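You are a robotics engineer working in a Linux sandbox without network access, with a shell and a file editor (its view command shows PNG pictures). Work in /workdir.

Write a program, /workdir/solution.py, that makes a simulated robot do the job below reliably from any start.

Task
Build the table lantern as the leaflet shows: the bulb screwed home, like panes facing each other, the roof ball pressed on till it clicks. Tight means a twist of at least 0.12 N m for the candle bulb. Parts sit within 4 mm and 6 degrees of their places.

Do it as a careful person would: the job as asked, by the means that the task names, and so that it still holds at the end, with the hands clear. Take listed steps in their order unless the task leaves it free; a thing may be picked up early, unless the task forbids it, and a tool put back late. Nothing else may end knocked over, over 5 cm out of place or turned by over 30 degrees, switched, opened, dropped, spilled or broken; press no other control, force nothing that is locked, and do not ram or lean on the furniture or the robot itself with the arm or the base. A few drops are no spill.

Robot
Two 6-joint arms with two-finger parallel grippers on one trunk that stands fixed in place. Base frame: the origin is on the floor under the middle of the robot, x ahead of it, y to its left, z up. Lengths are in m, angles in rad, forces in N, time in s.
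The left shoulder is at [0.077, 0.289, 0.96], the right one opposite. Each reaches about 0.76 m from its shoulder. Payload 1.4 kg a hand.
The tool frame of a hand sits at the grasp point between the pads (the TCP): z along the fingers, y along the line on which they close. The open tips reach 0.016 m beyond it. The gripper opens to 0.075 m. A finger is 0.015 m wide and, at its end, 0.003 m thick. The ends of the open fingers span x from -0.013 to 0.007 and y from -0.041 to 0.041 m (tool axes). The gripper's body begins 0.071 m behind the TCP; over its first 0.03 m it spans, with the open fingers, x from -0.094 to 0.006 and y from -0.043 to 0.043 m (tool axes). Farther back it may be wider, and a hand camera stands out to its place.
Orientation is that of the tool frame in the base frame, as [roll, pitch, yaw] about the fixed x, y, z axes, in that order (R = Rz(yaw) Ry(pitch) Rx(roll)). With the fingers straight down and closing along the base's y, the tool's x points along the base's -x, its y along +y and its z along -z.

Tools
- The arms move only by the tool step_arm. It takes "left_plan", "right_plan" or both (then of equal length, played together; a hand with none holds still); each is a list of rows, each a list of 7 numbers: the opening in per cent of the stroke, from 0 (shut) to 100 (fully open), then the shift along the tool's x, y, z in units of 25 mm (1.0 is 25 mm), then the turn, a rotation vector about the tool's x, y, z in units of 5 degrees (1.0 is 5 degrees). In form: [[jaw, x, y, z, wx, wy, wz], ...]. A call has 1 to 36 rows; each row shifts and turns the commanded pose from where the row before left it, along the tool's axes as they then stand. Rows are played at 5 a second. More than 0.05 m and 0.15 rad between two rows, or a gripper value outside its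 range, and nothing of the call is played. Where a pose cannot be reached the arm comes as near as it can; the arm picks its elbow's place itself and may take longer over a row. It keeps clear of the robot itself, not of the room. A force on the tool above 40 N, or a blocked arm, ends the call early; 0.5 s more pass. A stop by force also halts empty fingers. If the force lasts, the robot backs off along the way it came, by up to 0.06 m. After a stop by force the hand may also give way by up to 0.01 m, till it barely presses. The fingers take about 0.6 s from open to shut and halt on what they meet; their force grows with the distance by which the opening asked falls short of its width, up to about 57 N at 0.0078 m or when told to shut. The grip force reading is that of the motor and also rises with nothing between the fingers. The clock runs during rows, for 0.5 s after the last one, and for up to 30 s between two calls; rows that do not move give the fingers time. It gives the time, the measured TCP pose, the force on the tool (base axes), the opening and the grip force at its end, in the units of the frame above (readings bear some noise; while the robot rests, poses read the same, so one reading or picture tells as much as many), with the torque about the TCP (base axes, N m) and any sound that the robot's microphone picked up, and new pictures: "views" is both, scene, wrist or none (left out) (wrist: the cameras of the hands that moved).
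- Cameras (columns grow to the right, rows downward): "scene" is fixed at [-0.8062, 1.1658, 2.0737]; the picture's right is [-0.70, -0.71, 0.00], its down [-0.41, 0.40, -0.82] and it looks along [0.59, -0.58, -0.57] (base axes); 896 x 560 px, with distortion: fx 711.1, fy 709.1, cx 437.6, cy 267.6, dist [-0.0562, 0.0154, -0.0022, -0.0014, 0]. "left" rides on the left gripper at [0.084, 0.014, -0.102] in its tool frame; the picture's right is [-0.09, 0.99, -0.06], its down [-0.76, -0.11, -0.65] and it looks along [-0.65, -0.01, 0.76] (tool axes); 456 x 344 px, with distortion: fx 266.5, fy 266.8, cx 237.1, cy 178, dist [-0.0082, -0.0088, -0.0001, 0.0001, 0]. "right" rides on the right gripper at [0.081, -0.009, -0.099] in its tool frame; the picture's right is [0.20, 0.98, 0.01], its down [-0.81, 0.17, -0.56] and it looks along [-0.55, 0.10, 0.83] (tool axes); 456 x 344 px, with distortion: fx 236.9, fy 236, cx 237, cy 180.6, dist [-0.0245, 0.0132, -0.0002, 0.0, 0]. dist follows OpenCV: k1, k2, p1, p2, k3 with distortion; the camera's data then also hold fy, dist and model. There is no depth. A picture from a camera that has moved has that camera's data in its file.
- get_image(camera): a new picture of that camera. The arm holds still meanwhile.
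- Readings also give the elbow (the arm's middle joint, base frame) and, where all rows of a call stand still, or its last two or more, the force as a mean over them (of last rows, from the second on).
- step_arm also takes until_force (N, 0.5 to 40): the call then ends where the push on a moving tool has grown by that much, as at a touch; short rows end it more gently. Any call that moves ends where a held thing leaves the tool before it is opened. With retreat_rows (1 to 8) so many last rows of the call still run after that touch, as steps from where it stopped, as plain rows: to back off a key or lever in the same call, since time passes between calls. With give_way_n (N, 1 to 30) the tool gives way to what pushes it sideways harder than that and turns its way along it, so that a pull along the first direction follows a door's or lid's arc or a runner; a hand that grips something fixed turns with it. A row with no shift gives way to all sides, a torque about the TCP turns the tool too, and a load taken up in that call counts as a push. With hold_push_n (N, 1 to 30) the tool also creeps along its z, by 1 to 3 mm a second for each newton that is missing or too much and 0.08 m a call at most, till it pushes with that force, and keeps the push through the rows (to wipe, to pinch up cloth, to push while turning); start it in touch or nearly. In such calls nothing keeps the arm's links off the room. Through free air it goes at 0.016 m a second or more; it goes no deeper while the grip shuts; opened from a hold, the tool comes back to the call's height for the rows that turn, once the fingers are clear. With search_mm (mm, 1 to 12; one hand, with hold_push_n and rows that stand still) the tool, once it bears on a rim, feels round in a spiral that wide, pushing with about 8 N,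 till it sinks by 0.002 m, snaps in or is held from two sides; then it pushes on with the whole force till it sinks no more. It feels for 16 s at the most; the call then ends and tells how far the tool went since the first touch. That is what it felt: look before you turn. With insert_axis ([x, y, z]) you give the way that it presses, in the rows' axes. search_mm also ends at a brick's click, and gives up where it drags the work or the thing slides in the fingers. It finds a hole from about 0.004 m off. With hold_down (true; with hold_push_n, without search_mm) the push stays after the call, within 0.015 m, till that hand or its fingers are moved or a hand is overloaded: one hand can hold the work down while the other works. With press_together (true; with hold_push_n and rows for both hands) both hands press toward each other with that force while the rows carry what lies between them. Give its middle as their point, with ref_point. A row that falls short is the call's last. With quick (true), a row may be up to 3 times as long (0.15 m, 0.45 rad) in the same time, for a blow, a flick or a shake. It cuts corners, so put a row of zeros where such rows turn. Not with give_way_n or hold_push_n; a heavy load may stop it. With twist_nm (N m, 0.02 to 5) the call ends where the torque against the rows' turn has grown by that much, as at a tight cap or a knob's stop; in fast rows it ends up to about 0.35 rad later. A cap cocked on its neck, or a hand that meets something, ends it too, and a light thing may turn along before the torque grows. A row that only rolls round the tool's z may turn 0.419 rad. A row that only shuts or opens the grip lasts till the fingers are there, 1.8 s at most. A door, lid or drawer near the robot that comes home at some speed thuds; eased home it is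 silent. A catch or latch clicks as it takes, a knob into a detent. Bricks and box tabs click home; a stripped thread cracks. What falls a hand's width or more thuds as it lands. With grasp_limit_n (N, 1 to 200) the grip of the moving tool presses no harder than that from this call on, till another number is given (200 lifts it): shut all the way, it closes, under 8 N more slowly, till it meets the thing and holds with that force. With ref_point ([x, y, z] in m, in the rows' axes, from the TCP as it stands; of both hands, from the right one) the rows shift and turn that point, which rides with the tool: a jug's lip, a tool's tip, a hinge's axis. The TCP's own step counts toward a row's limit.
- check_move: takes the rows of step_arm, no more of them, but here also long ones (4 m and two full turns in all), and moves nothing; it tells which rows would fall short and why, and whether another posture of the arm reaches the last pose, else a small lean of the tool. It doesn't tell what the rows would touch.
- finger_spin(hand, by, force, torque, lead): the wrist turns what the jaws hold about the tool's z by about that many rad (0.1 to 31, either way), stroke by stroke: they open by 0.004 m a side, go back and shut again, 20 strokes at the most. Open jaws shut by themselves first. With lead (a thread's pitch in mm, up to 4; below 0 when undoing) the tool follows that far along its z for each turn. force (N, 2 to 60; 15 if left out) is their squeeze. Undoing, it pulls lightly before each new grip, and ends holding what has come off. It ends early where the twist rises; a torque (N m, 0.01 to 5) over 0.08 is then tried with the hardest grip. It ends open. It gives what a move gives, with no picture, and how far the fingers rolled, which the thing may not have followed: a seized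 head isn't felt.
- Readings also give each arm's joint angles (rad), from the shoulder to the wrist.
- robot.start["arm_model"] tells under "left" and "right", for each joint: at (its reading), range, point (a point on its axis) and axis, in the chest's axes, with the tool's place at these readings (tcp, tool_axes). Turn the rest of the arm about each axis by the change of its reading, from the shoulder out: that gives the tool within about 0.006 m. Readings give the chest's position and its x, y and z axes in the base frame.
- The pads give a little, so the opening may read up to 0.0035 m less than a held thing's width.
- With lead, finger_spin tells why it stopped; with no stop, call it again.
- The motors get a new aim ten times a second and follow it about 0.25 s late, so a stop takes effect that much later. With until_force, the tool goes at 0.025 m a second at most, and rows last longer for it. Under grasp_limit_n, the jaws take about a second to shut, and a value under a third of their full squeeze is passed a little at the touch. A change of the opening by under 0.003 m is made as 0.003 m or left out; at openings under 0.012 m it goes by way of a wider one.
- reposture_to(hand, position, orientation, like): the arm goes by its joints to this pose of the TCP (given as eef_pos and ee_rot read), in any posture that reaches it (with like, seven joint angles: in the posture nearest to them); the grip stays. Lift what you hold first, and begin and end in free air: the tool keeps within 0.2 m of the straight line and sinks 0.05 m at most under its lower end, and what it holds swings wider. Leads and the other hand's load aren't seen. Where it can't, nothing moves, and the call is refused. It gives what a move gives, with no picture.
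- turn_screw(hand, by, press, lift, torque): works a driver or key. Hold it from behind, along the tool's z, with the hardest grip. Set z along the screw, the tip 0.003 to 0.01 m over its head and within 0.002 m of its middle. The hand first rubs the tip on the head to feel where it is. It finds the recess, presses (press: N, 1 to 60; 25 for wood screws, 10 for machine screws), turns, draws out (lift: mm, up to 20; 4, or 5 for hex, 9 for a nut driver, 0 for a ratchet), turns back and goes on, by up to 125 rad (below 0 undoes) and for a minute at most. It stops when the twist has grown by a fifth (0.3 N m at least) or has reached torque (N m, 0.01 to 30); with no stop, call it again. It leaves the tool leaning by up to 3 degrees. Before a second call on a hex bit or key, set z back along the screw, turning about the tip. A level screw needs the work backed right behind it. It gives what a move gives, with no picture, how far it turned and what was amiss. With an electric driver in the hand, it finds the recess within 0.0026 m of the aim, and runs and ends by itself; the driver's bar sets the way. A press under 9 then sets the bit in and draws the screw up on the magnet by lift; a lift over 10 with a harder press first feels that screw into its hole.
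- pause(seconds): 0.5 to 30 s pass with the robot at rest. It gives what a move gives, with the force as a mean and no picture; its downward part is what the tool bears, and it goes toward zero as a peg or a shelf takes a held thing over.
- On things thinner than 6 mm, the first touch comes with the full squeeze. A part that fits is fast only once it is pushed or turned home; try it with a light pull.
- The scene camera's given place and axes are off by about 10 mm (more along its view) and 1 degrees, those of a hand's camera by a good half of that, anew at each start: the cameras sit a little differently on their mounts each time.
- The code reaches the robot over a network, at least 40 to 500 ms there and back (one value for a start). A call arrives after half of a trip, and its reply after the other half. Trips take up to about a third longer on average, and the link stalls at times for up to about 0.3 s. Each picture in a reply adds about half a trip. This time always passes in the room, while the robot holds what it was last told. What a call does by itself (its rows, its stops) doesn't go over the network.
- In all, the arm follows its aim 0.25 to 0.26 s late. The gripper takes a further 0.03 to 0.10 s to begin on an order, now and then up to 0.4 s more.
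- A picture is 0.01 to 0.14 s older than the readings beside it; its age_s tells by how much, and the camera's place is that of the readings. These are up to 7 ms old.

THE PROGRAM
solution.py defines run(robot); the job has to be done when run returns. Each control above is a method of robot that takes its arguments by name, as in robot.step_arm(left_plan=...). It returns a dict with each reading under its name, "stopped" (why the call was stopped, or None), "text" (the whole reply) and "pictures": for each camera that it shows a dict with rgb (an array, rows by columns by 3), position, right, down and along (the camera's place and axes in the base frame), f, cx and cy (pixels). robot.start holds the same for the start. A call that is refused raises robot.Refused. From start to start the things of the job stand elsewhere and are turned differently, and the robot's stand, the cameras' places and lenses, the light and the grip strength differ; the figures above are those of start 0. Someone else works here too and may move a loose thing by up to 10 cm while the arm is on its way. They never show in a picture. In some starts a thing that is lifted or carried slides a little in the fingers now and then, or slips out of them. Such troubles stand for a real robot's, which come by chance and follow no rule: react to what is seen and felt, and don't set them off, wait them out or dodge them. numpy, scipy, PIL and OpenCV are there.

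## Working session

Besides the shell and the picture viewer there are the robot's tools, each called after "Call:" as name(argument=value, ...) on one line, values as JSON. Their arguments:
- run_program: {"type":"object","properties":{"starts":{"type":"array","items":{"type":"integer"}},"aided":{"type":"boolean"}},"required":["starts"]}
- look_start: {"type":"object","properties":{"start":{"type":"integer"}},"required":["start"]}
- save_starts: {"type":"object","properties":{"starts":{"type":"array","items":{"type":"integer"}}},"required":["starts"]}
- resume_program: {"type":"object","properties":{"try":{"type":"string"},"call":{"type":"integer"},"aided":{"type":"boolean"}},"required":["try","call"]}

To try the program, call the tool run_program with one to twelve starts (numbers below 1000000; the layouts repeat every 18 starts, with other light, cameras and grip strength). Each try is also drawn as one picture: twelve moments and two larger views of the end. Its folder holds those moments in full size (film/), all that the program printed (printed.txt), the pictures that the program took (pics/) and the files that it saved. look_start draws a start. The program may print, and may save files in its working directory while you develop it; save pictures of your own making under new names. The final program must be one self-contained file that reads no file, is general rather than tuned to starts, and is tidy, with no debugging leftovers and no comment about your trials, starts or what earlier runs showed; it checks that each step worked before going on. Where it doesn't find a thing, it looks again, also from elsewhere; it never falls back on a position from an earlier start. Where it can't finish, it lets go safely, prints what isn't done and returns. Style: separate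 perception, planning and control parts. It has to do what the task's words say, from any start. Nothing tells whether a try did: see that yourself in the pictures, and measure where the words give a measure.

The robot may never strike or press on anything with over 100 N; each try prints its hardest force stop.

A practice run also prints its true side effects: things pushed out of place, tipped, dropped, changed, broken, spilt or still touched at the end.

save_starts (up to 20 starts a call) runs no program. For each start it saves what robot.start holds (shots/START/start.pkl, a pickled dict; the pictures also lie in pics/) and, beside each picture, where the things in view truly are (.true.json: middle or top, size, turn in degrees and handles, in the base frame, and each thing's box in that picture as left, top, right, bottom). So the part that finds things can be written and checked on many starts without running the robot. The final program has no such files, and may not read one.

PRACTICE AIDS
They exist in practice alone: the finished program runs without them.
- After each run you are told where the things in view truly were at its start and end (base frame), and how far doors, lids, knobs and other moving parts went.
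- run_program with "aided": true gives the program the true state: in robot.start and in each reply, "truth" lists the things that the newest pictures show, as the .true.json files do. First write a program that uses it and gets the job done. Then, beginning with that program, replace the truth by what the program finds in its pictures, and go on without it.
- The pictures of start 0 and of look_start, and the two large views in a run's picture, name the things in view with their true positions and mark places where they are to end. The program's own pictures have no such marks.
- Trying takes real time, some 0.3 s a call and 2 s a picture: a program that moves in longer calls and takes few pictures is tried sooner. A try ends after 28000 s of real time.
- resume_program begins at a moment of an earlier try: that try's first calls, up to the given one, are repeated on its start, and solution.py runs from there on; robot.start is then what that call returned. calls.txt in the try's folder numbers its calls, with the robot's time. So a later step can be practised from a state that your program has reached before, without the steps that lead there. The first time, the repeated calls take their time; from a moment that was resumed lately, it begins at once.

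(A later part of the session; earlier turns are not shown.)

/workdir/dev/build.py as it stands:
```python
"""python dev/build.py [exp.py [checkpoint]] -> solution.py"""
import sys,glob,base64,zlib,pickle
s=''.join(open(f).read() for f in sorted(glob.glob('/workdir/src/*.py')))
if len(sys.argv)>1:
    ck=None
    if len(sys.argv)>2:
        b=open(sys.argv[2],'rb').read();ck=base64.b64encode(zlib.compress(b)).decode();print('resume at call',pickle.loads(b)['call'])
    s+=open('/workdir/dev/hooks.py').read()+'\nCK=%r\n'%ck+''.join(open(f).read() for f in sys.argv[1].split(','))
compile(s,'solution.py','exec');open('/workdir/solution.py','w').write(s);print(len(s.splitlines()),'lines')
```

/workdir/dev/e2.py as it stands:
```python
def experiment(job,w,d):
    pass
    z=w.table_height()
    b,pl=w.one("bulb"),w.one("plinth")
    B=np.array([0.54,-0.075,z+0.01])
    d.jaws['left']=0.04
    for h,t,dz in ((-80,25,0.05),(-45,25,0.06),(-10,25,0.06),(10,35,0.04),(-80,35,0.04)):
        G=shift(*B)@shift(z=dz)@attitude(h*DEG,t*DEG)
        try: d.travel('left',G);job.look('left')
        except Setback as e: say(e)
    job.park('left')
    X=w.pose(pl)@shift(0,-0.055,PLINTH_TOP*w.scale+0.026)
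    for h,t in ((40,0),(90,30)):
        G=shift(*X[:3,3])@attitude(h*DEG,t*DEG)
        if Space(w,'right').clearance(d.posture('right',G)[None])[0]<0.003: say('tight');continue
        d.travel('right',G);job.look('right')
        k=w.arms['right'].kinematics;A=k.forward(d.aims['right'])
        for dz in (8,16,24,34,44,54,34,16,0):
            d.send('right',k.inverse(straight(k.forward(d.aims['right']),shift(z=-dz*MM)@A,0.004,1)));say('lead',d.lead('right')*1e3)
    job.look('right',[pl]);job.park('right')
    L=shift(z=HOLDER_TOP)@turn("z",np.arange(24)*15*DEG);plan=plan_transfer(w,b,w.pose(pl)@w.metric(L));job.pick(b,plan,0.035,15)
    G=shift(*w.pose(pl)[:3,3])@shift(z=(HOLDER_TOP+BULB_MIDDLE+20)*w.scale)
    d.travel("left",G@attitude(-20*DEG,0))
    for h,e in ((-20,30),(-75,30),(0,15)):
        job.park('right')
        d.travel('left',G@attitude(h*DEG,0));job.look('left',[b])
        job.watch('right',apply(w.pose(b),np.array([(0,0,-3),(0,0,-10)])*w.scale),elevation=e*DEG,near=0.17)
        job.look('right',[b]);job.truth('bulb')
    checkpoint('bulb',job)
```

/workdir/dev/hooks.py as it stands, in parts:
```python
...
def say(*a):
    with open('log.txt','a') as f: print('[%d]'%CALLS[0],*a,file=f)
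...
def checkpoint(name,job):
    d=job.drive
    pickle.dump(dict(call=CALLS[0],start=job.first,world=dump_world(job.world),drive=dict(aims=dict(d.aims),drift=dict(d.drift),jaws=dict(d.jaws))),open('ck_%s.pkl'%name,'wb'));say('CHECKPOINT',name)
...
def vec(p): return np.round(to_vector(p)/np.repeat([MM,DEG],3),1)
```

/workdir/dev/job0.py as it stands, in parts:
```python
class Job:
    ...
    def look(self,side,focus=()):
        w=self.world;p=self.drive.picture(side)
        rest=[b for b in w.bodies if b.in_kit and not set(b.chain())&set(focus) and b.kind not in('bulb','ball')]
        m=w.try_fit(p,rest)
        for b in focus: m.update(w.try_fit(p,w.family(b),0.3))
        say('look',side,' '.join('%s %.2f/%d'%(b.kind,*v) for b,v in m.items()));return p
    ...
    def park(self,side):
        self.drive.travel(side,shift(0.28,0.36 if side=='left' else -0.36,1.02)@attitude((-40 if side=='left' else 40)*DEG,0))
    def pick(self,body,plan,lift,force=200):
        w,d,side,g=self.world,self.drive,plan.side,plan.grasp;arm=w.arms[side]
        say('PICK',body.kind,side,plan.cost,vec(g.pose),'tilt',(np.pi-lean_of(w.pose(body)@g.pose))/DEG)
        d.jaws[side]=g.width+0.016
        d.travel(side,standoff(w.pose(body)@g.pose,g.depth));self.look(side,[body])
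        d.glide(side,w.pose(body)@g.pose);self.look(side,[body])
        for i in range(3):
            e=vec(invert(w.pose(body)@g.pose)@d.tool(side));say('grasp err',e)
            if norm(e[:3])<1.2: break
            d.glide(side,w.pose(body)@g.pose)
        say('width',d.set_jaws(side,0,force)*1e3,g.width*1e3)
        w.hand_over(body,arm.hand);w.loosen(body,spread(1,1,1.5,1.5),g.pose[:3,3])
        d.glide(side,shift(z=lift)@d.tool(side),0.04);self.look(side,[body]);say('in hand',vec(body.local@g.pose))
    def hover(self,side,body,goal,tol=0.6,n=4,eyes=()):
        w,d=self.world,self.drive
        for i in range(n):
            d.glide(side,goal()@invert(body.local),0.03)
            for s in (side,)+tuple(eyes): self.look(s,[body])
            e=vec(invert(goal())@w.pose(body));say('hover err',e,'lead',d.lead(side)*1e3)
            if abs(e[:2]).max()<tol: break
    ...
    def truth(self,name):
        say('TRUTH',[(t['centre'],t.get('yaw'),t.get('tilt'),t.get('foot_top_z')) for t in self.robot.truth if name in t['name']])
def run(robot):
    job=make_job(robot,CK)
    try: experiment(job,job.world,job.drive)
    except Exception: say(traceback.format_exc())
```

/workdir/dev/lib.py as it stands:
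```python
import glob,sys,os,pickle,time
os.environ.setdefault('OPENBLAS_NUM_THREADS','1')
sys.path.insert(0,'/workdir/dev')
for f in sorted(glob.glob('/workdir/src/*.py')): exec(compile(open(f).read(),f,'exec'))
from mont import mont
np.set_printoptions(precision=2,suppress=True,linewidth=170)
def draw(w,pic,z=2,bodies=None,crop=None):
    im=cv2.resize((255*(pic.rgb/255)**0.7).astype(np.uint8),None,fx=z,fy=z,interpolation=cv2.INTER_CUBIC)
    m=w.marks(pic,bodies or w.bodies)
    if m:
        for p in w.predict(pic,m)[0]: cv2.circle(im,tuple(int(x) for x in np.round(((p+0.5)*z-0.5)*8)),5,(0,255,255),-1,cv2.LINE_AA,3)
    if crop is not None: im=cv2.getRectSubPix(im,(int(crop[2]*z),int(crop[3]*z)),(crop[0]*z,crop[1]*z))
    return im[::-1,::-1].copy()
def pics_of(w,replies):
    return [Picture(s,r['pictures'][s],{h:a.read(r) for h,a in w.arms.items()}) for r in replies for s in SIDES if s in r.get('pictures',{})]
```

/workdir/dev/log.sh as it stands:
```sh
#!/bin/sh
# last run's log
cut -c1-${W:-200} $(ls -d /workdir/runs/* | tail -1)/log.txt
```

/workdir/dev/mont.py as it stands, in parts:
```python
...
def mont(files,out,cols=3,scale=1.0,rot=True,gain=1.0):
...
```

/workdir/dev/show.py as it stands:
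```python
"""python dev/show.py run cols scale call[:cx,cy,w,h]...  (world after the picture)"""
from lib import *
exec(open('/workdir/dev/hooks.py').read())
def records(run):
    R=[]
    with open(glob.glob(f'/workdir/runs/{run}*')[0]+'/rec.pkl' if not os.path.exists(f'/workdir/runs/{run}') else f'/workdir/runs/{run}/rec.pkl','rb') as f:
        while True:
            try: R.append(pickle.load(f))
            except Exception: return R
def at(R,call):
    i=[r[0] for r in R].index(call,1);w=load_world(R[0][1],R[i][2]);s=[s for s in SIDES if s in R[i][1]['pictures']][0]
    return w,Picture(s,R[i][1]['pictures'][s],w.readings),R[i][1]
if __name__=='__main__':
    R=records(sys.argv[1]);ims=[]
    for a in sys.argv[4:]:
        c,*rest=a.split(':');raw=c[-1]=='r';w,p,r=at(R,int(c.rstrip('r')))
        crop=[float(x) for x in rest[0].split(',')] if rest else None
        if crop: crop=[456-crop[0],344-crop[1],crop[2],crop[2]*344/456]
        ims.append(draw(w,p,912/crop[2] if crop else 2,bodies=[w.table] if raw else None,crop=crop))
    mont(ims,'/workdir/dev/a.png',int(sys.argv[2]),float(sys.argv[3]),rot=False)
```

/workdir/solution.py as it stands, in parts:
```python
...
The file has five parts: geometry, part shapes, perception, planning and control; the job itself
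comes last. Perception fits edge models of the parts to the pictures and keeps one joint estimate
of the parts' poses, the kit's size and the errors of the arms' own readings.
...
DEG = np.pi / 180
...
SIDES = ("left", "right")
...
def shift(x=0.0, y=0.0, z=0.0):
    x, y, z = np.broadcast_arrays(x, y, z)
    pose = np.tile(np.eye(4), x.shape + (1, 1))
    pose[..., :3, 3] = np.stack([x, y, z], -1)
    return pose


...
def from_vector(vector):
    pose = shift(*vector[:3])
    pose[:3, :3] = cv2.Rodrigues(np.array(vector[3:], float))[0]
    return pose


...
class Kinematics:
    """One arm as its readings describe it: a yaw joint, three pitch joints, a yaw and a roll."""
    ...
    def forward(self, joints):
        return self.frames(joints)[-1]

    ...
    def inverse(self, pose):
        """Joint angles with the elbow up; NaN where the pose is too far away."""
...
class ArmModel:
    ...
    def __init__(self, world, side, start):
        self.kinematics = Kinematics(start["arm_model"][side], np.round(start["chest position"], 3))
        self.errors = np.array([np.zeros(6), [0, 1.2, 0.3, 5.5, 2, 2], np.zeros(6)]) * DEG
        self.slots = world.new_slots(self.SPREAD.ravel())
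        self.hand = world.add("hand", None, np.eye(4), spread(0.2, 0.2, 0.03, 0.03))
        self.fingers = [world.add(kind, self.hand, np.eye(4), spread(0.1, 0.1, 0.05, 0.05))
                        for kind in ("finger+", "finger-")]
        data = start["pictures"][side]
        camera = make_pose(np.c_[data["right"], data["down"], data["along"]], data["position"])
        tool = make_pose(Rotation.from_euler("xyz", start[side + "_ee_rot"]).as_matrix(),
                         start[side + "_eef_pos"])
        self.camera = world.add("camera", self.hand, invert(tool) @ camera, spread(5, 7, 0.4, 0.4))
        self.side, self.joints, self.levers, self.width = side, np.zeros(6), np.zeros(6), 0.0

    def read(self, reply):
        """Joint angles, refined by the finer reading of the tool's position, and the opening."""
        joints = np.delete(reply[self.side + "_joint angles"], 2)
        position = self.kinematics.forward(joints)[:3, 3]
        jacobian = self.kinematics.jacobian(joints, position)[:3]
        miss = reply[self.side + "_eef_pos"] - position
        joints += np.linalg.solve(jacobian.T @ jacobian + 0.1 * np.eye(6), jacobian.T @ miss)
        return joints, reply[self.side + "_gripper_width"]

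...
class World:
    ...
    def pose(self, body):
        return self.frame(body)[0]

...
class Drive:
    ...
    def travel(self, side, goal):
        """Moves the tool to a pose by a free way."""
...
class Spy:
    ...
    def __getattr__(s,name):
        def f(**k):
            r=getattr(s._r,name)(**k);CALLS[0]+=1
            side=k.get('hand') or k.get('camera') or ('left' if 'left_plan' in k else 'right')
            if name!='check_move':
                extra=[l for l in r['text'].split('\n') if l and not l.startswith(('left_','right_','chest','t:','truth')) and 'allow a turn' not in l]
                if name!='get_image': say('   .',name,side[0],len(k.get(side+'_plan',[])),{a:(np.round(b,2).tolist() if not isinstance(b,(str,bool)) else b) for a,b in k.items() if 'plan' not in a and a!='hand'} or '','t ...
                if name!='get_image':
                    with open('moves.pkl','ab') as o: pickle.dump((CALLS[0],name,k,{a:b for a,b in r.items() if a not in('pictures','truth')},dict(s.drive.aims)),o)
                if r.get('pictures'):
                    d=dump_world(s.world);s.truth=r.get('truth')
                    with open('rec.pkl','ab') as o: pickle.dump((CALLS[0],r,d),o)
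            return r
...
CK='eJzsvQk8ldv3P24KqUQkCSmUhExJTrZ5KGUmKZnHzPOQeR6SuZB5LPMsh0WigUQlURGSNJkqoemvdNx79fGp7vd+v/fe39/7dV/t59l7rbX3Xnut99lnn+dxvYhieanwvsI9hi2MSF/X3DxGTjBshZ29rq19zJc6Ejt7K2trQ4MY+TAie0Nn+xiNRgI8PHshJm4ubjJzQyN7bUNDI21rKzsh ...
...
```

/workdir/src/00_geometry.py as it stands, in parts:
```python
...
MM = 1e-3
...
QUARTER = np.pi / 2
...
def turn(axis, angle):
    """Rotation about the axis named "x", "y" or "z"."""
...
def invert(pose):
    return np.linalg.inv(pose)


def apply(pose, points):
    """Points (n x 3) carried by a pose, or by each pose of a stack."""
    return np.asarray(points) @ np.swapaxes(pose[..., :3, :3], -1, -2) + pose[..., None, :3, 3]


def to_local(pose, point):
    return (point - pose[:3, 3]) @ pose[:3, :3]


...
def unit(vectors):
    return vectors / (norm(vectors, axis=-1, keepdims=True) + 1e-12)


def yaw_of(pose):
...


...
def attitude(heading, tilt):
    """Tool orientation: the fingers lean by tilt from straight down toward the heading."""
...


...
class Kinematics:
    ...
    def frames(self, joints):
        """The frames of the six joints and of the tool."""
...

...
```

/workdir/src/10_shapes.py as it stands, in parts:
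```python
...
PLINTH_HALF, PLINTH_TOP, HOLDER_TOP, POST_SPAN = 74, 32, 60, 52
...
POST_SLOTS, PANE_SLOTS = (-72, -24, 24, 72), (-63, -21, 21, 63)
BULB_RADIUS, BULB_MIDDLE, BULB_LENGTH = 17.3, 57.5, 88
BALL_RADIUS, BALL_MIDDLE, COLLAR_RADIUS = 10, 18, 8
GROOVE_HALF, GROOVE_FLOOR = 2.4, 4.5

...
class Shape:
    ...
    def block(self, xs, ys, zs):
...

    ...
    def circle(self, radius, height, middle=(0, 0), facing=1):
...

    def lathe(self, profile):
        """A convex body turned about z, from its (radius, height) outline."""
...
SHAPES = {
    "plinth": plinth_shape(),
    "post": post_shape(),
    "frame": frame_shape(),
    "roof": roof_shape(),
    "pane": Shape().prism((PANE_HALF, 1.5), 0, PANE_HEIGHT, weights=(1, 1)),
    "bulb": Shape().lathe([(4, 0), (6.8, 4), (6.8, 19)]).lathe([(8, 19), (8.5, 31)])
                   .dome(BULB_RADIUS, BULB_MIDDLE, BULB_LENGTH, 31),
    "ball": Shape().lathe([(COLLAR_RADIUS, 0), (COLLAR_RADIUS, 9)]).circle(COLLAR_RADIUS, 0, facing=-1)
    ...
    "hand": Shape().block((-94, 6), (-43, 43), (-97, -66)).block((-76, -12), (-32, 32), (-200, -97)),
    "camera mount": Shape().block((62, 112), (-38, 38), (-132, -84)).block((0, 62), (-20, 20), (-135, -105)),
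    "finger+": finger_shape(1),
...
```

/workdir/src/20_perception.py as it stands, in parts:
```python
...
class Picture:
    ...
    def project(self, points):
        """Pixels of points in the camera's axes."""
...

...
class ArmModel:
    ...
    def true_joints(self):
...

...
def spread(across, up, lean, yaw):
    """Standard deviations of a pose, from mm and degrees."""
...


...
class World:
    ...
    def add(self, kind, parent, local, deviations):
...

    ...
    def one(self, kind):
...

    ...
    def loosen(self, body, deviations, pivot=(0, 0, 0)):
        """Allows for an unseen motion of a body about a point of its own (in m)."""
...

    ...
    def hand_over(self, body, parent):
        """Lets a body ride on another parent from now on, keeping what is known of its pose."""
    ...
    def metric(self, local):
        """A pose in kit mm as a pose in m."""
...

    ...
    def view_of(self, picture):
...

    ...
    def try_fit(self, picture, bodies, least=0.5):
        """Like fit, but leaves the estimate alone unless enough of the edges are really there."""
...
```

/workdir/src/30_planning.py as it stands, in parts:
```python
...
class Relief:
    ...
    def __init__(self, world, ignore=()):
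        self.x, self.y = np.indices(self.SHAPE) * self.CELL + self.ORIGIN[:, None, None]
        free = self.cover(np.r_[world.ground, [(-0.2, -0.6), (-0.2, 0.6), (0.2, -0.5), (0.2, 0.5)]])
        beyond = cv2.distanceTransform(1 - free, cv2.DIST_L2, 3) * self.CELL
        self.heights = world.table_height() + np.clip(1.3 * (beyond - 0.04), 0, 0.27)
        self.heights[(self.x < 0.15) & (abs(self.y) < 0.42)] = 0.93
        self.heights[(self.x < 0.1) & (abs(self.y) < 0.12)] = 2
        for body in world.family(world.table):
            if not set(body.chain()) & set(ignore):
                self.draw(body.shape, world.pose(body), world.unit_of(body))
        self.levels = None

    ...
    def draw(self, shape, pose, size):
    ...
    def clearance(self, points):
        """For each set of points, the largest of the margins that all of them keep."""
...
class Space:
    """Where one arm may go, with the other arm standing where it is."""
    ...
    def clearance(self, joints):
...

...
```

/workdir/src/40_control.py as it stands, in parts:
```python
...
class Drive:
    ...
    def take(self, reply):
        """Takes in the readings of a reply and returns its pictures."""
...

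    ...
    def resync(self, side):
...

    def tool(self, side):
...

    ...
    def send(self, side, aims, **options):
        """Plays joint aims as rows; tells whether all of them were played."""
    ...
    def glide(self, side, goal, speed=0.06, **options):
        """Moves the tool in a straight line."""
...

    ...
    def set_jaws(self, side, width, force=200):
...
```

```bash
cd /workdir && cat > dev/mock.py <<'E'
"""dry run of solution.py (built with a checkpoint) on an ideal kinematic robot with blank pictures"""
import os,sys,pickle;os.environ['OPENBLAS_NUM_THREADS']='1'
os.makedirs('/tmp/mock',exist_ok=True);os.chdir('/tmp/mock');os.system('rm -f /tmp/mock/*')
exec(compile(open('/workdir/solution.py').read(),'/workdir/solution.py','exec'))
class Mock:
    Refused=RuntimeError
    def __init__(s):
        c=pickle.loads(zlib.decompress(base64.b64decode(CK)));s.start=c['start'];s.k={h:Kinematics(s.start['arm_model'][h],np.round(s.start['chest position'],3)) for h in SIDES}
        s.T={h:s.k[h].forward(c['drive']['aims'][h]) for h in SIDES};s.w=dict(c['drive']['jaws']);s.t=0
    def reply(s):
        r=dict(stopped=None,text='',t=s.t,pictures={},truth=[])
        for h in SIDES:
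            q=s.k[h].inverse(s.T[h]);r.update({h+'_joint angles':np.insert(q,2,0),h+'_eef_pos':s.T[h][:3,3],h+'_gripper_width':s.w[h],h+'_ft_force':[0,0,0],h+'_wrist_torque':[0,0,0],h+'_grip_force':0})
        return r
    def step_arm(s,**k):
        for h in SIDES:
            for row in k.get(h+'_plan',[]):
                v=np.array(row[1:])*np.repeat([.025,5*DEG],3);assert norm(v[:3])<=.05 and norm(v[3:])<=.15 or norm(v[:5])<1e-9,row
                s.T[h]=s.T[h]@from_vector(v);s.w[h]=row[0]*.00075;s.t+=.2
        s.t+=1;return s.reply()
    def get_image(s,camera): return dict(pictures={camera:dict(s.start['pictures'][camera],rgb=np.zeros((344,456,3),np.uint8))},text='',truth=[])
    def __getattr__(s,n): return lambda **k:s.reply()
run(Mock());L=open('log.txt').read();print(L[L.index('Traceback'):] if 'Traceback' in L else 'mock ok: '+L[-200:])
E
python - <<'E'
p='dev/job0.py';s=open(p).read()
a=s.index("        self.drive.travel(side,shift(0.28");b=s.index("    def pick")
s=s[:a]+"        a=self.world.arms[side];self.drive.travel(side,a.kinematics.forward(np.array([-0.35,0.0,1.6,1.25,1.57,0])))\n"+s[b:]
open(p,'w').write(s)
p='dev/e2.py';s=open(p).read()
a=s.index("    X=w.pose(pl)");b=s.index("    L=shift")
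s=s[:a]+s[b:]
s=s.replace("d.jaws['left']=0.04","d.jaws['right']=0.04").replace("try: d.travel('left',G);job.look('left')","try: d.travel('right',G);job.look('right')").replace("    job.park('left')","    job.park('right')")
s=s.replace("((-80,25,0.05),(-45,25,0.06),(-10,25,0.06),(10,35,0.04),(-80,35,0.04))","((-30,25,0.04),(-10,25,0.03),(20,20,0.09),(-45,30,0.03))")
open(p,'w').write(s)
E
python dev/build.py dev/job0.py,dev/e2.py runs/011_start0/ck_plinth.pkl; time python dev/mock.py; grep -c . /tmp/mock/log.txt; grep 'reach\|view' /tmp/mock/log.txt
```

```text
resume at call 56
1311 lines
mock ok: 0, 0] [0, 0, 0] w0.0 0
[99] look right plinth 0.00/202 post rack 0.00/57 post 0.00/30 post 0.00/26 post 0.00/37 post 0.00/41 pane 0.00/48 frame 0.00/22 bulb 0.00/21
[99] TRUTH []
[99] CHECKPOINT bulb

56
[83] view [ 274.7 -137.1  948.   -71.6  124.    26.1]
[90] view [ 236.3 -154.1  941.4 -104.1  104.1   37.9]
[97] view [ 347.6 -129.6  877.8  -90.7   90.7   52.4]
real	0m4.599s
user	0m4.183s
sys	0m0.145s
```

Call:
resume_program(try="011_start0", call=56, aided=true)

```text
start 0: the program ran to its end; ended at 309 s after 43 calls; force stops 0; side effects: ln bulb is still touched; picture: runs/014_start0/film.png
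truly, at the start (base frame, m): lantern plinth middle [0.515, 0.046, 0.767], turned -87.0 degrees; grooved post middle [0.29, 0.185, 0.814], turned -82.0 degrees; grooved post middle [0.335, 0.191, 0.814], turned 8.0 degrees; grooved post middle [0.381, 0.198, 0.814], turned -172.0 degrees; grooved post middle [0.426, 0.205, 0.814], turned -82.0 degrees; lantern pane middle [0.414, -0.176, 0.799], turned -82.0 degrees; lantern pane middle [0.459, -0.169, 0.799], turned -82.0 degrees; lantern pane middle [0.499, -0.163, 0.799], turned -82.0 degrees; lantern pane middle [0.533, -0.158, 0.799], turned -82.0 degrees; top frame middle [0.337, -0.049, 0.745], turned -75.0 degrees; copper roof middle [0.332, -0.208, 0.768], turned -73.0 degrees; roof ball middle [0.544, -0.073, 0.748], turned -45.0 degrees; brass foot cup middle [0.466, -0.509, 0.745], turned -66.0 degrees; glazed ball middle [0.481, -0.382, 0.761], turned -35.0 degrees; black neck sleeve middle [0.447, -0.311, 0.746], turned -115.0 degrees; brass-footed lampholder middle [0.582, -0.503, 0.76], turned 94.0 degrees
truly, at the end (base frame, m): lantern plinth middle [0.351, -0.014, 0.767], turned -2.0 degrees; grooved post middle [0.29, 0.185, 0.814], turned -82.0 degrees; grooved post middle [0.335, 0.191, 0.814], turned 8.0 degrees; grooved post middle [0.381, 0.198, 0.814], turned -172.0 degrees; grooved post middle [0.426, 0.205, 0.814], turned -82.0 degrees; lantern pane middle [0.414, -0.176, 0.799], turned -82.0 degrees; lantern pane middle [0.459, -0.169, 0.799], turned -82.0 degrees; lantern pane middle [0.499, -0.163, 0.799], turned -82.0 degrees; lantern pane middle [0.532, -0.16, 0.799], turned -82.0 degrees; top frame middle [0.367, 0.324, 0.745], turned -1.0 degrees; copper roof middle [0.332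, -0.208, 0.768], turned -73.0 degrees; candle bulb middle [0.35, -0.018, 0.862], turned -167.0 degrees; roof ball middle [0.544, -0.073, 0.748], turned -45.0 degrees; black neck sleeve middle [0.447, -0.311, 0.746], turned -115.0 degrees; leaflet middle [0.736, 0.072, 0.871], turned -77.0 degrees; brass foot cup middle [0.466, -0.509, 0.745], turned -66.0 degrees
```

```bash
cd /workdir; W=250 dev/log.sh | grep -v step_arm
```

```text
[59] look right pane rack 0.79/67 pane 0.69/28 pane 0.77/97 pane 0.22/24
[61] look right pane rack 0.76/45 pane 0.75/76 pane 0.54/56
[63] look right pane rack 0.82/23 pane 0.65/25 pane 0.85/69 pane 0.07/62
[65] look right pane rack 0.80/77 pane 0.90/25 pane 0.96/93 pane 0.20/27
[67] PICK bulb left 4.880695957078216 [   0.     0.    55.2 -137.6 -105.6  -12. ] tilt 9.810133262225886
[70] look left plinth 0.91/112 post rack 0.90/76 pane rack 1.00/17 post 0.98/86 post 0.98/74 post 0.94/11 pane 0.90/23 pane 0.86/18 bulb 0.57/33
[72] look left plinth 0.87/57 post rack 0.95/106 pane rack 1.00/1 post 0.87/105 post 0.92/41 bulb 0.31/49
[72] grasp err [ 1.1 -1.2  0.1  0.1  0.4 -0.4]
[73] grasp err [-1.   0.9 -0.5 -0.2 -0.2 -0.1]
[74] grasp err [ 1.2 -1.1 -0.1  0.3  0.2 -0.1]
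[76] width 31.4 33.58252342256342
[78] look left plinth 0.92/126 post rack 0.95/104 pane rack 0.93/19 post 0.93/112 post 0.97/58 post 0.85/6 pane 0.81/10 pane 0.57/5 bulb 0.70/28
[78] in hand [ 0.   0.5  0.3  0.2 -0.   0.1]
[83] look left plinth 0.95/205 pane rack 0.95/51 pane 0.94/37 pane 0.50/19 roof 0.82/87 bulb 0.64/33
[83] view [ 275.7 -138.7  945.2  -71.6  124.    26.1]
[86] look right plinth 0.95/183 post rack 0.92/51 pane rack 0.97/14 post 0.83/43 post 0.97/40 post 0.90/39 post 0.93/27 pane 0.91/74 pane 0.55/49 pane 0.75/38 pane 0.16/31 frame 0.85/25 roof 0.37/0 bulb 0.41/17
[86] TRUTH [([0.352, -0.016, 0.857], 174.0, 10, [0.812, 0.902])]
[90] look left plinth 0.94/223 pane rack 0.95/48 pane 1.00/8 pane 0.60/36 pane 0.29/45 roof 0.63/29 bulb 0.68/32
[90] view [ 244.8 -150.9  940.1 -104.1  104.1   37.9]
[93] look right plinth 0.91/197 post rack 0.89/47 post 0.87/40 post 0.90/39 post 0.93/19 pane 0.98/18 frame 0.87/21 bulb 0.53/16
[93] TRUTH [([0.351, -0.015, 0.86], 120.0, 9, [0.816, 0.905])]
[97] look left plinth 0.96/228 post rack 0.99/37 pane rack 0.97/53 post 0.83/4 pane 0.81/70 pane 0.91/47 pane 1.00/4 roof 0.84/54 bulb 0.63/33
[97] view [ 349.7 -131.8  878.7  -90.7   90.7   52.4]
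[99] look right plinth 0.92/198 post rack 0.91/57 post 0.95/29 post 0.65/25 post 0.66/36 post 0.90/40 pane 0.85/68 pane 0.12/11 frame 0.74/24 bulb 0.38/23
[99] TRUTH [([0.35, -0.018, 0.862], -167.0, 10, [0.817, 0.907])]
[99] CHECKPOINT bulb
```

```bash
cd /workdir && python dev/show.py 014 3 0.55 59r:230,240,120 61r:230,240,120 65r:230,240,120 86:230,215,150 93:230,215,150 99r:230,215,150 86r 93r 99r; cat > dev/t4.py <<'E'
from show import *
R=records('014')
for c in (59,61,63,65):
    w,p,r=at(R,c);print(Space(w,'right').clearance(w.arms['right'].true_joints()[None])*1e3)
E
python dev/t4.py
```

```text
[0.]
[0.]
[4.]
[0.]
```

View /workdir/dev/a.png

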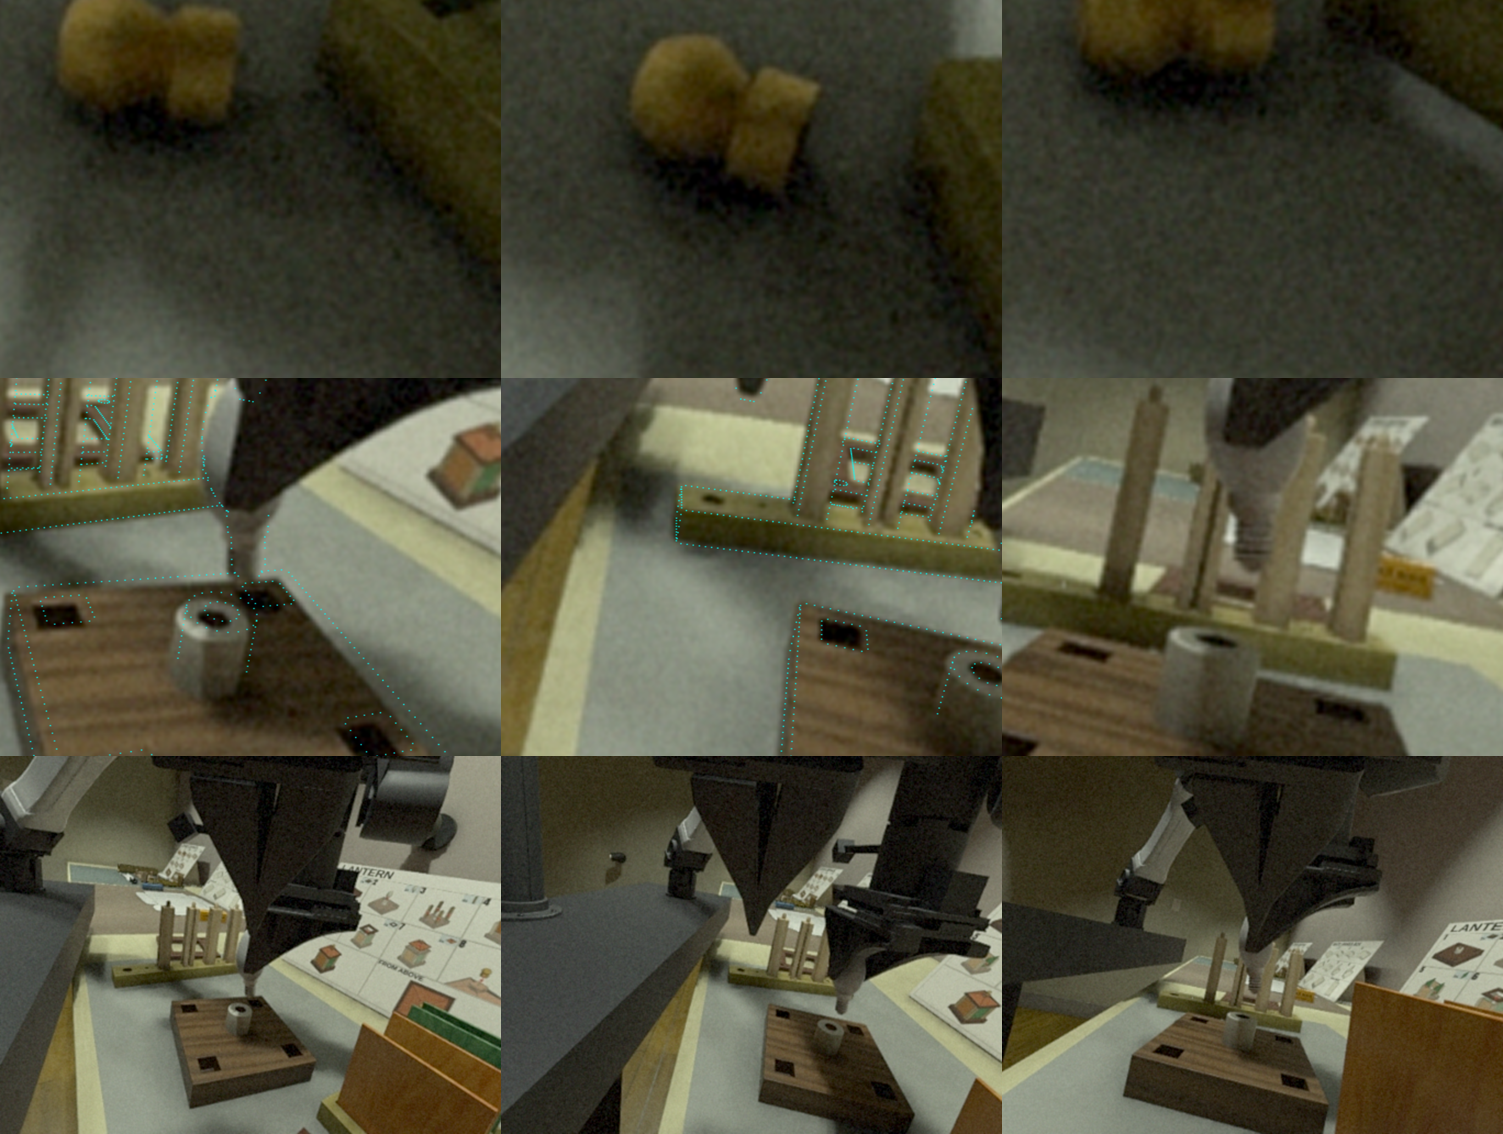

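```bash
cd /workdir && cat > dev/prof.py <<'E'
from show import *
def section(w,p,b,zs=(-5,95),half=25,k=8,yaw=None,off=0):
    T=w.pose(b);eye=to_local(T,w.view_of(p)[:3,3]);a=np.arctan2(eye[1],eye[0])+QUARTER if yaw is None else yaw
    u,z=np.meshgrid(np.arange(-half*k,half*k)/k,np.arange(zs[1]*k,zs[0]*k,-1)/k)
    X=np.dstack([u*np.cos(a)+off*np.sin(a),u*np.sin(a)-off*np.cos(a),z])*w.scale
    px=p.project(apply(invert(w.view_of(p))@T,X.reshape(-1,3))).reshape(*u.shape,2).astype(np.float32)
    im=cv2.remap(p.rgb,px,None,cv2.INTER_CUBIC);im=(255*np.clip(im/np.percentile(im,99),0,1)**0.8).astype(np.uint8)
    for zz in range(0,zs[1],10):
        y=int((zs[1]-zz)*k);cv2.putText(im,str(zz),(0,y),0,0.4,(255,0,0))
        for uu in range(-half//5*5,half+1,5): cv2.circle(im,(int((uu+half)*k),y),1,(255,0,0),-1)
    for r,h,_,_ in b.shape.rings[::2]:
        for s in (1,-1): cv2.circle(im,(int((s*r+half)*k),int((zs[1]-h)*k)),1,(0,255,255),-1)
    return im
def settled(R,c):
    w,p,r=at(R,c);w.try_fit(p,[b for b in w.bodies if b.in_kit and b.kind not in('bulb','ball')]);return w,p,r
if __name__=='__main__':
    R=records('014');ims=[]
    for c in (86,93,99):
        w,p,r=settled(R,c);b=w.one('bulb');w.loosen(b,spread(1,1,1,1));w.try_fit(p,[b],0.2);ims.append(section(w,p,b))
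    for c in (59,61):
        w,p,r=settled(R,c);b=w.add('ball',w.table,shift(0.536,-0.071,0.0096)@turn('z',(-45+150)*DEG)@turn('y',85*DEG)@shift(z=-0.017),np.array([.0005,.008,.008,.3,.02,0]));print(w.try_fit(p,[b],0.2).values(),vec(b.local));ims.append(section(w,p,b,(-5,35),14,14))
    mont(ims,'/workdir/dev/a.png',5,0.8,rot=False)
E
python dev/prof.py
```

```text
dict_values([Match(share=np.float64(0.5920783381105478), amount=np.float64(26.7589388253217))]) [542.8 -77.5   8.9 -65.7  66.1  73.1]
dict_values([Match(share=np.float64(0.688153513528111), amount=np.float64(28.332013731260695))]) [543.1 -78.    8.8 -65.3  66.5  72.7]
```

View /workdir/dev/a.png

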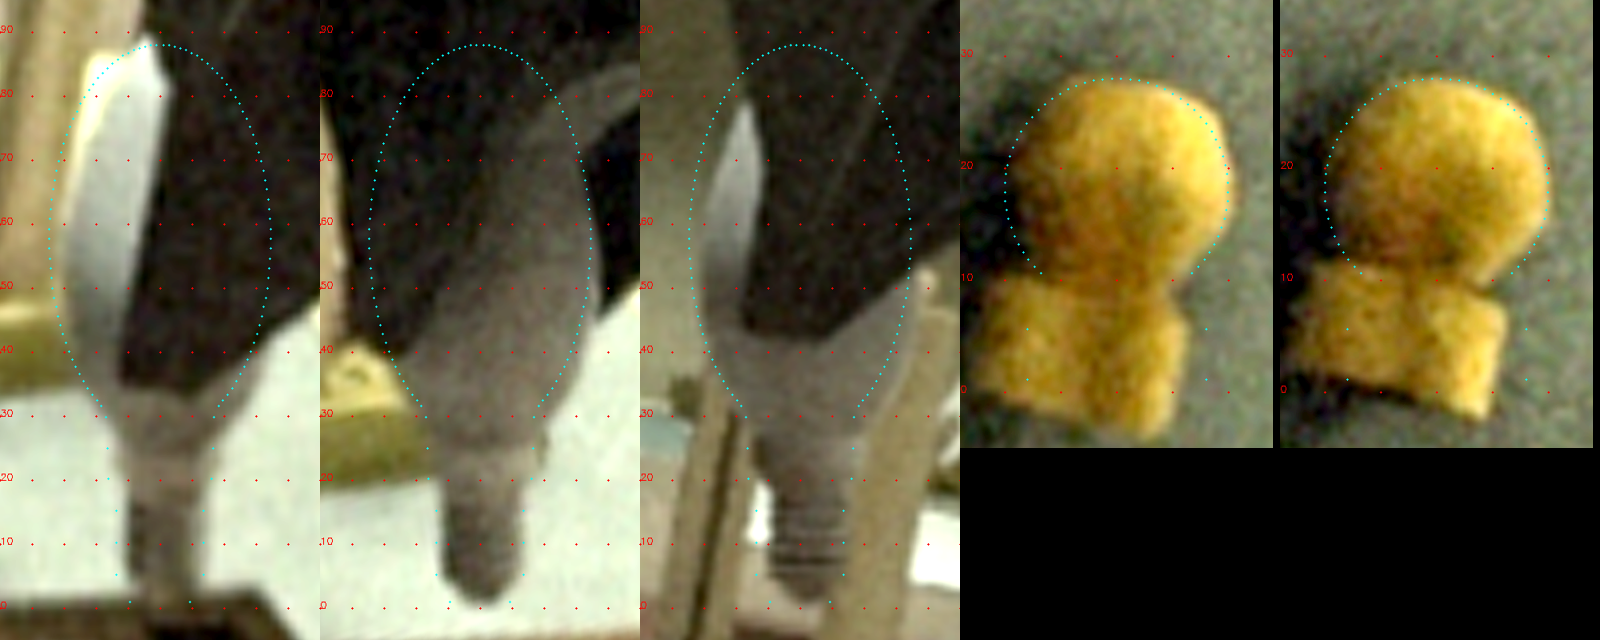

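```bash
cd /workdir && python - <<'E'
p='src/10_shapes.py';s=open(p).read()
s=s.replace("17.3, 57.5, 88","17.3, 55, 88").replace("= 10, 18, 8\n","= 9.9, 18, 8.8\n")
s=s.replace('''lathe([(4, 0), (6.8, 4), (6.8, 19)]).lathe([(8, 19), (8.5, 31)])''','''lathe([(2.5, 0.5), (6.3, 5), (6.3, 19)]).lathe([(8.5, 21), (9, 27)])''').replace("BULB_LENGTH, 31)","BULB_LENGTH, 28)")
open(p,'w').write(s)
E
cat > dev/t4.py <<'E'
from prof import *
R=records('014');ims=[]
def box(im,p,V,c,col):
    for x,y in itertools.combinations(c,2):
        if (x!=y).sum()==1:
            P=apply(V,np.linspace(x,y,30)*MM);P=P[P[:,2]>0.03]
            cv2.polylines(im,[(p.project(P)*2).astype(np.int32)],False,col,1)
for c in (86,93,99,70):
    w,p,r=settled(R,c);im=draw(w,p,bodies=[w.table])[::-1,::-1].copy();im=(255*(im/255)**0.7).astype(np.uint8);V=invert(w.view_of(p))
    box(im,p,V,np.array(list(itertools.product((-110,120),(-380,380),(860,895)))),(0,255,0))
    if p.side=='right':
        for k in SHAPES['hand'].corners+SHAPES['camera mount'].corners: box(im,p,V@w.pose(w.arms['left'].hand),k,(255,0,255))
        F=w.arms['left'].kinematics.frames(w.arms['left'].true_joints())
        box(im,p,V@F[3],np.array(list(itertools.product((-35, 115), (-42, 42), (-45, 70)))),(255,255,0))
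        for f in w.arms['left'].fingers:
            for k in f.shape.corners: cv2.polylines(im,[cv2.convexHull((p.project(apply(V@w.pose(f),k*MM))*2).astype(np.int32))],True,(0,255,255),1)
    ims.append(im[::-1,::-1].copy())
mont(ims,'dev/a.png',2,0.85)
E
python dev/t4.py
```

```text
(no output)
```

View /workdir/dev/a.png

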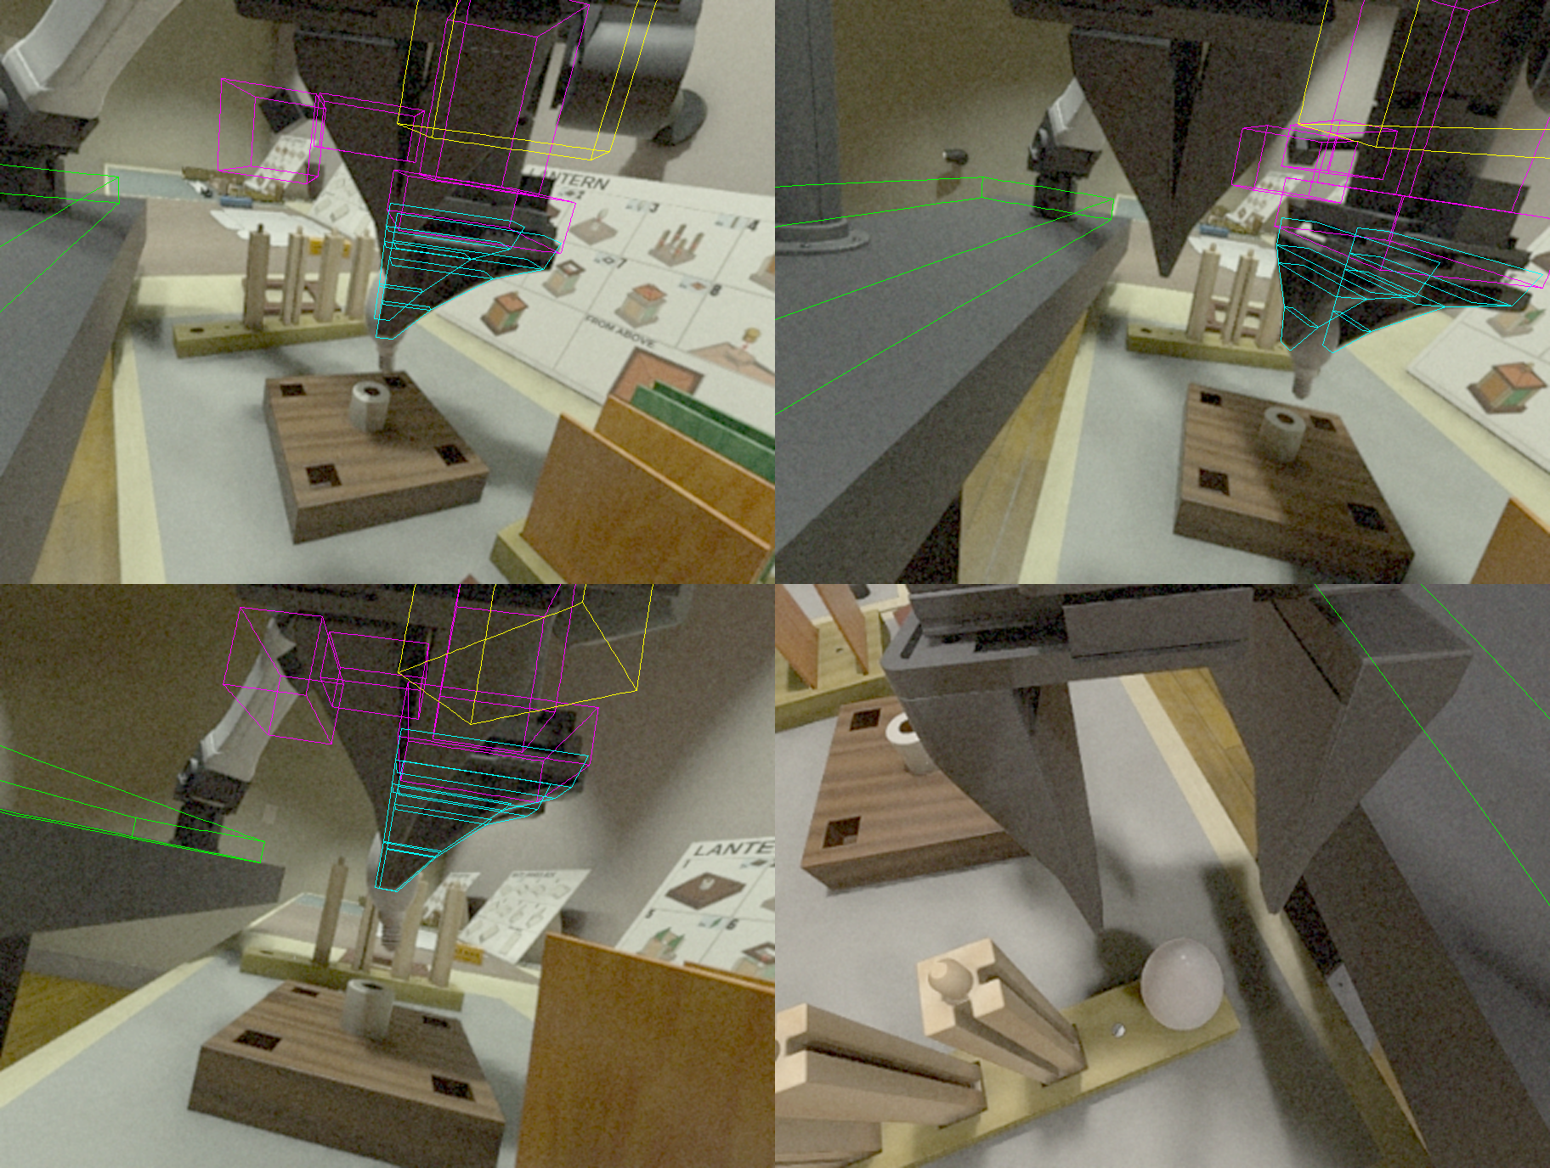

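```bash
cd /workdir && cat > dev/t4.py <<'E'
from prof import *
from scipy.optimize import least_squares
R=records('014');obs=[]
for c,pts in ((86,[(140,207),(0,548)]),(93,[(1118-775,213),(0,492)]),(99,[(285,868-584),(0,813-584)])):
    w,p,r=settled(R,c);V=w.view_of(p)
    for u in pts:
        u=np.array([455,343])-np.array(u)/1.7;obs.append((V[:3,3],V[:3,:3]@np.r_[(u-p.centre)/p.focal,1]))
f=lambda X:np.concatenate([np.cross(X-o,unit(d)) for o,d in obs[::2]]+[[(X-o)@unit(np.cross(d,(0,1,0)))] for o,d in obs[1:4:2]])
r=least_squares(f,[.15,.38,.86]);print(r.x*1e3,r.fun*1e3)
E
python dev/t4.py
python - <<'E'
p='src/10_shapes.py';s=open(p).read()
s=s.replace("block((62, 112), (-38, 38), (-132, -84)).block((0, 62), (-20, 20), (-135, -105))","block((64, 110), (-30, 30), (-135, -88)).block((0, 64), (-15, 15), (-130, -102))")
open(p,'w').write(s)
p='src/30_planning.py';s=open(p).read()
s=s.replace("(-42, 42), (-45, 70)","(-42, 42), (-40, 100)").replace("(self.x < 0.15) & (abs(self.y) < 0.42)] = 0.93","(self.x < 0.16) & (abs(self.y) < 0.41)] = 0.87")
open(p,'w').write(s)
E
cat > dev/e3.py <<'E'
def experiment(job,w,d):
    b,pl=w.one("bulb"),w.one("plinth");y=yaw_of(invert(w.pose(pl))@w.pose(b))
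    goal=lambda z:(lambda:w.pose(pl)@w.metric(shift(z=HOLDER_TOP+z)@turn('z',y)))
    job.hover('left',b,goal(5),eyes=['right'],tol=0.8)
    for z in (-5,-15,-25):
        d.glide('left',goal(z)()@invert(b.local),0.015);say('at',vec(invert(goal(0)())@w.pose(b)))
    job.look('right',[b]);job.truth('bulb')
    d.glide('left',d.tool('left'))
    d.aims['left']=d.aims['left']
    A=w.arms['left'];d.send('left',np.linspace(d.aims['left'],A.joints+d.drift['left'],4)[1:])
    d.set_jaws('left',0.045);w.hand_over(b,pl);job.look('right',[b]);job.truth('bulb')
    G=shift(*apply(w.pose(b),[(0,0,BULB_MIDDLE*w.scale)])[0])@attitude(0,0);G[:2,3]=w.pose(pl)[:2,3]
    for i in range(3): d.glide('left',G);say('err',vec(invert(G)@d.tool('left')))
    checkpoint('spin',job)
    for i in range(3):
        r=job.robot.finger_spin(hand='left',by=8,force=10,torque=0.2,lead=2.8);d.take(r);d.resync('left');say('err',vec(invert(G)@d.tool('left')));job.look('right',[pl]);job.truth('bulb');job.truth('plinth')
E
python dev/build.py dev/job0.py,dev/e3.py runs/014_start0/ck_bulb.pkl; python dev/mock.py
```

```text
[155.4  372.78 860.32] [ -4.44   0.52   5.43  11.47   4.98  20.53  -2.96  -0.87 -12.02 -17.75   2.67]
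resume at call 99
1307 lines
mock ok:  0.3 -0.4 -0.1]
[119] look right post rack 0.00/50 post 0.00/29 post 0.00/14 post 0.00/4 post 0.00/22 pane 0.00/49 pane 0.00/7 frame 0.00/13 plinth 0.00/193 bulb 0.00/15
[119] TRUTH []
[119] TRUTH []
```

Call:
resume_program(try="014_start0", call=99, aided=true)

```text
start 0: the program ran to its end; ended at 472 s after 26 calls; force stops 0; side effects: ln base is still touched; ln bulb is still touched; picture: runs/015_start0/film.png
truly, at the start (base frame, m): lantern plinth middle [0.515, 0.046, 0.767], turned -87.0 degrees; grooved post middle [0.29, 0.185, 0.814], turned -82.0 degrees; grooved post middle [0.335, 0.191, 0.814], turned 8.0 degrees; grooved post middle [0.381, 0.198, 0.814], turned -172.0 degrees; grooved post middle [0.426, 0.205, 0.814], turned -82.0 degrees; lantern pane middle [0.414, -0.176, 0.799], turned -82.0 degrees; lantern pane middle [0.459, -0.169, 0.799], turned -82.0 degrees; lantern pane middle [0.499, -0.163, 0.799], turned -82.0 degrees; lantern pane middle [0.533, -0.158, 0.799], turned -82.0 degrees; top frame middle [0.337, -0.049, 0.745], turned -75.0 degrees; copper roof middle [0.332, -0.208, 0.768], turned -73.0 degrees; roof ball middle [0.544, -0.073, 0.748], turned -45.0 degrees; brass foot cup middle [0.466, -0.509, 0.745], turned -66.0 degrees; glazed ball middle [0.481, -0.382, 0.761], turned -35.0 degrees; black neck sleeve middle [0.447, -0.311, 0.746], turned -115.0 degrees; brass-footed lampholder middle [0.582, -0.503, 0.76], turned 94.0 degrees
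truly, at the end (base frame, m): lantern plinth middle [0.351, -0.015, 0.767], turned -2.0 degrees; grooved post middle [0.29, 0.185, 0.814], turned -82.0 degrees; grooved post middle [0.335, 0.191, 0.814], turned 8.0 degrees; grooved post middle [0.381, 0.198, 0.814], turned -172.0 degrees; grooved post middle [0.426, 0.205, 0.814], turned -82.0 degrees; lantern pane middle [0.414, -0.176, 0.799], turned -82.0 degrees; lantern pane middle [0.459, -0.169, 0.799], turned -82.0 degrees; lantern pane middle [0.499, -0.163, 0.799], turned -82.0 degrees; lantern pane middle [0.532, -0.16, 0.799], turned -82.0 degrees; top frame middle [0.367, 0.324, 0.745], turned -1.0 degrees; copper roof middle [0.332, -0.208, 0.768], turned -73.0 degrees; candle bulb middle [0.351, -0.015, 0.826], turned 95.0 degrees; roof ball middle [0.544, -0.073, 0.748], turned -45.0 degrees; black neck sleeve middle [0.447, -0.311, 0.746], turned -115.0 degrees; leaflet middle [0.736, 0.072, 0.871], turned -77.0 degrees; brass foot cup middle [0.466, -0.509, 0.745], turned -66.0 degrees
```

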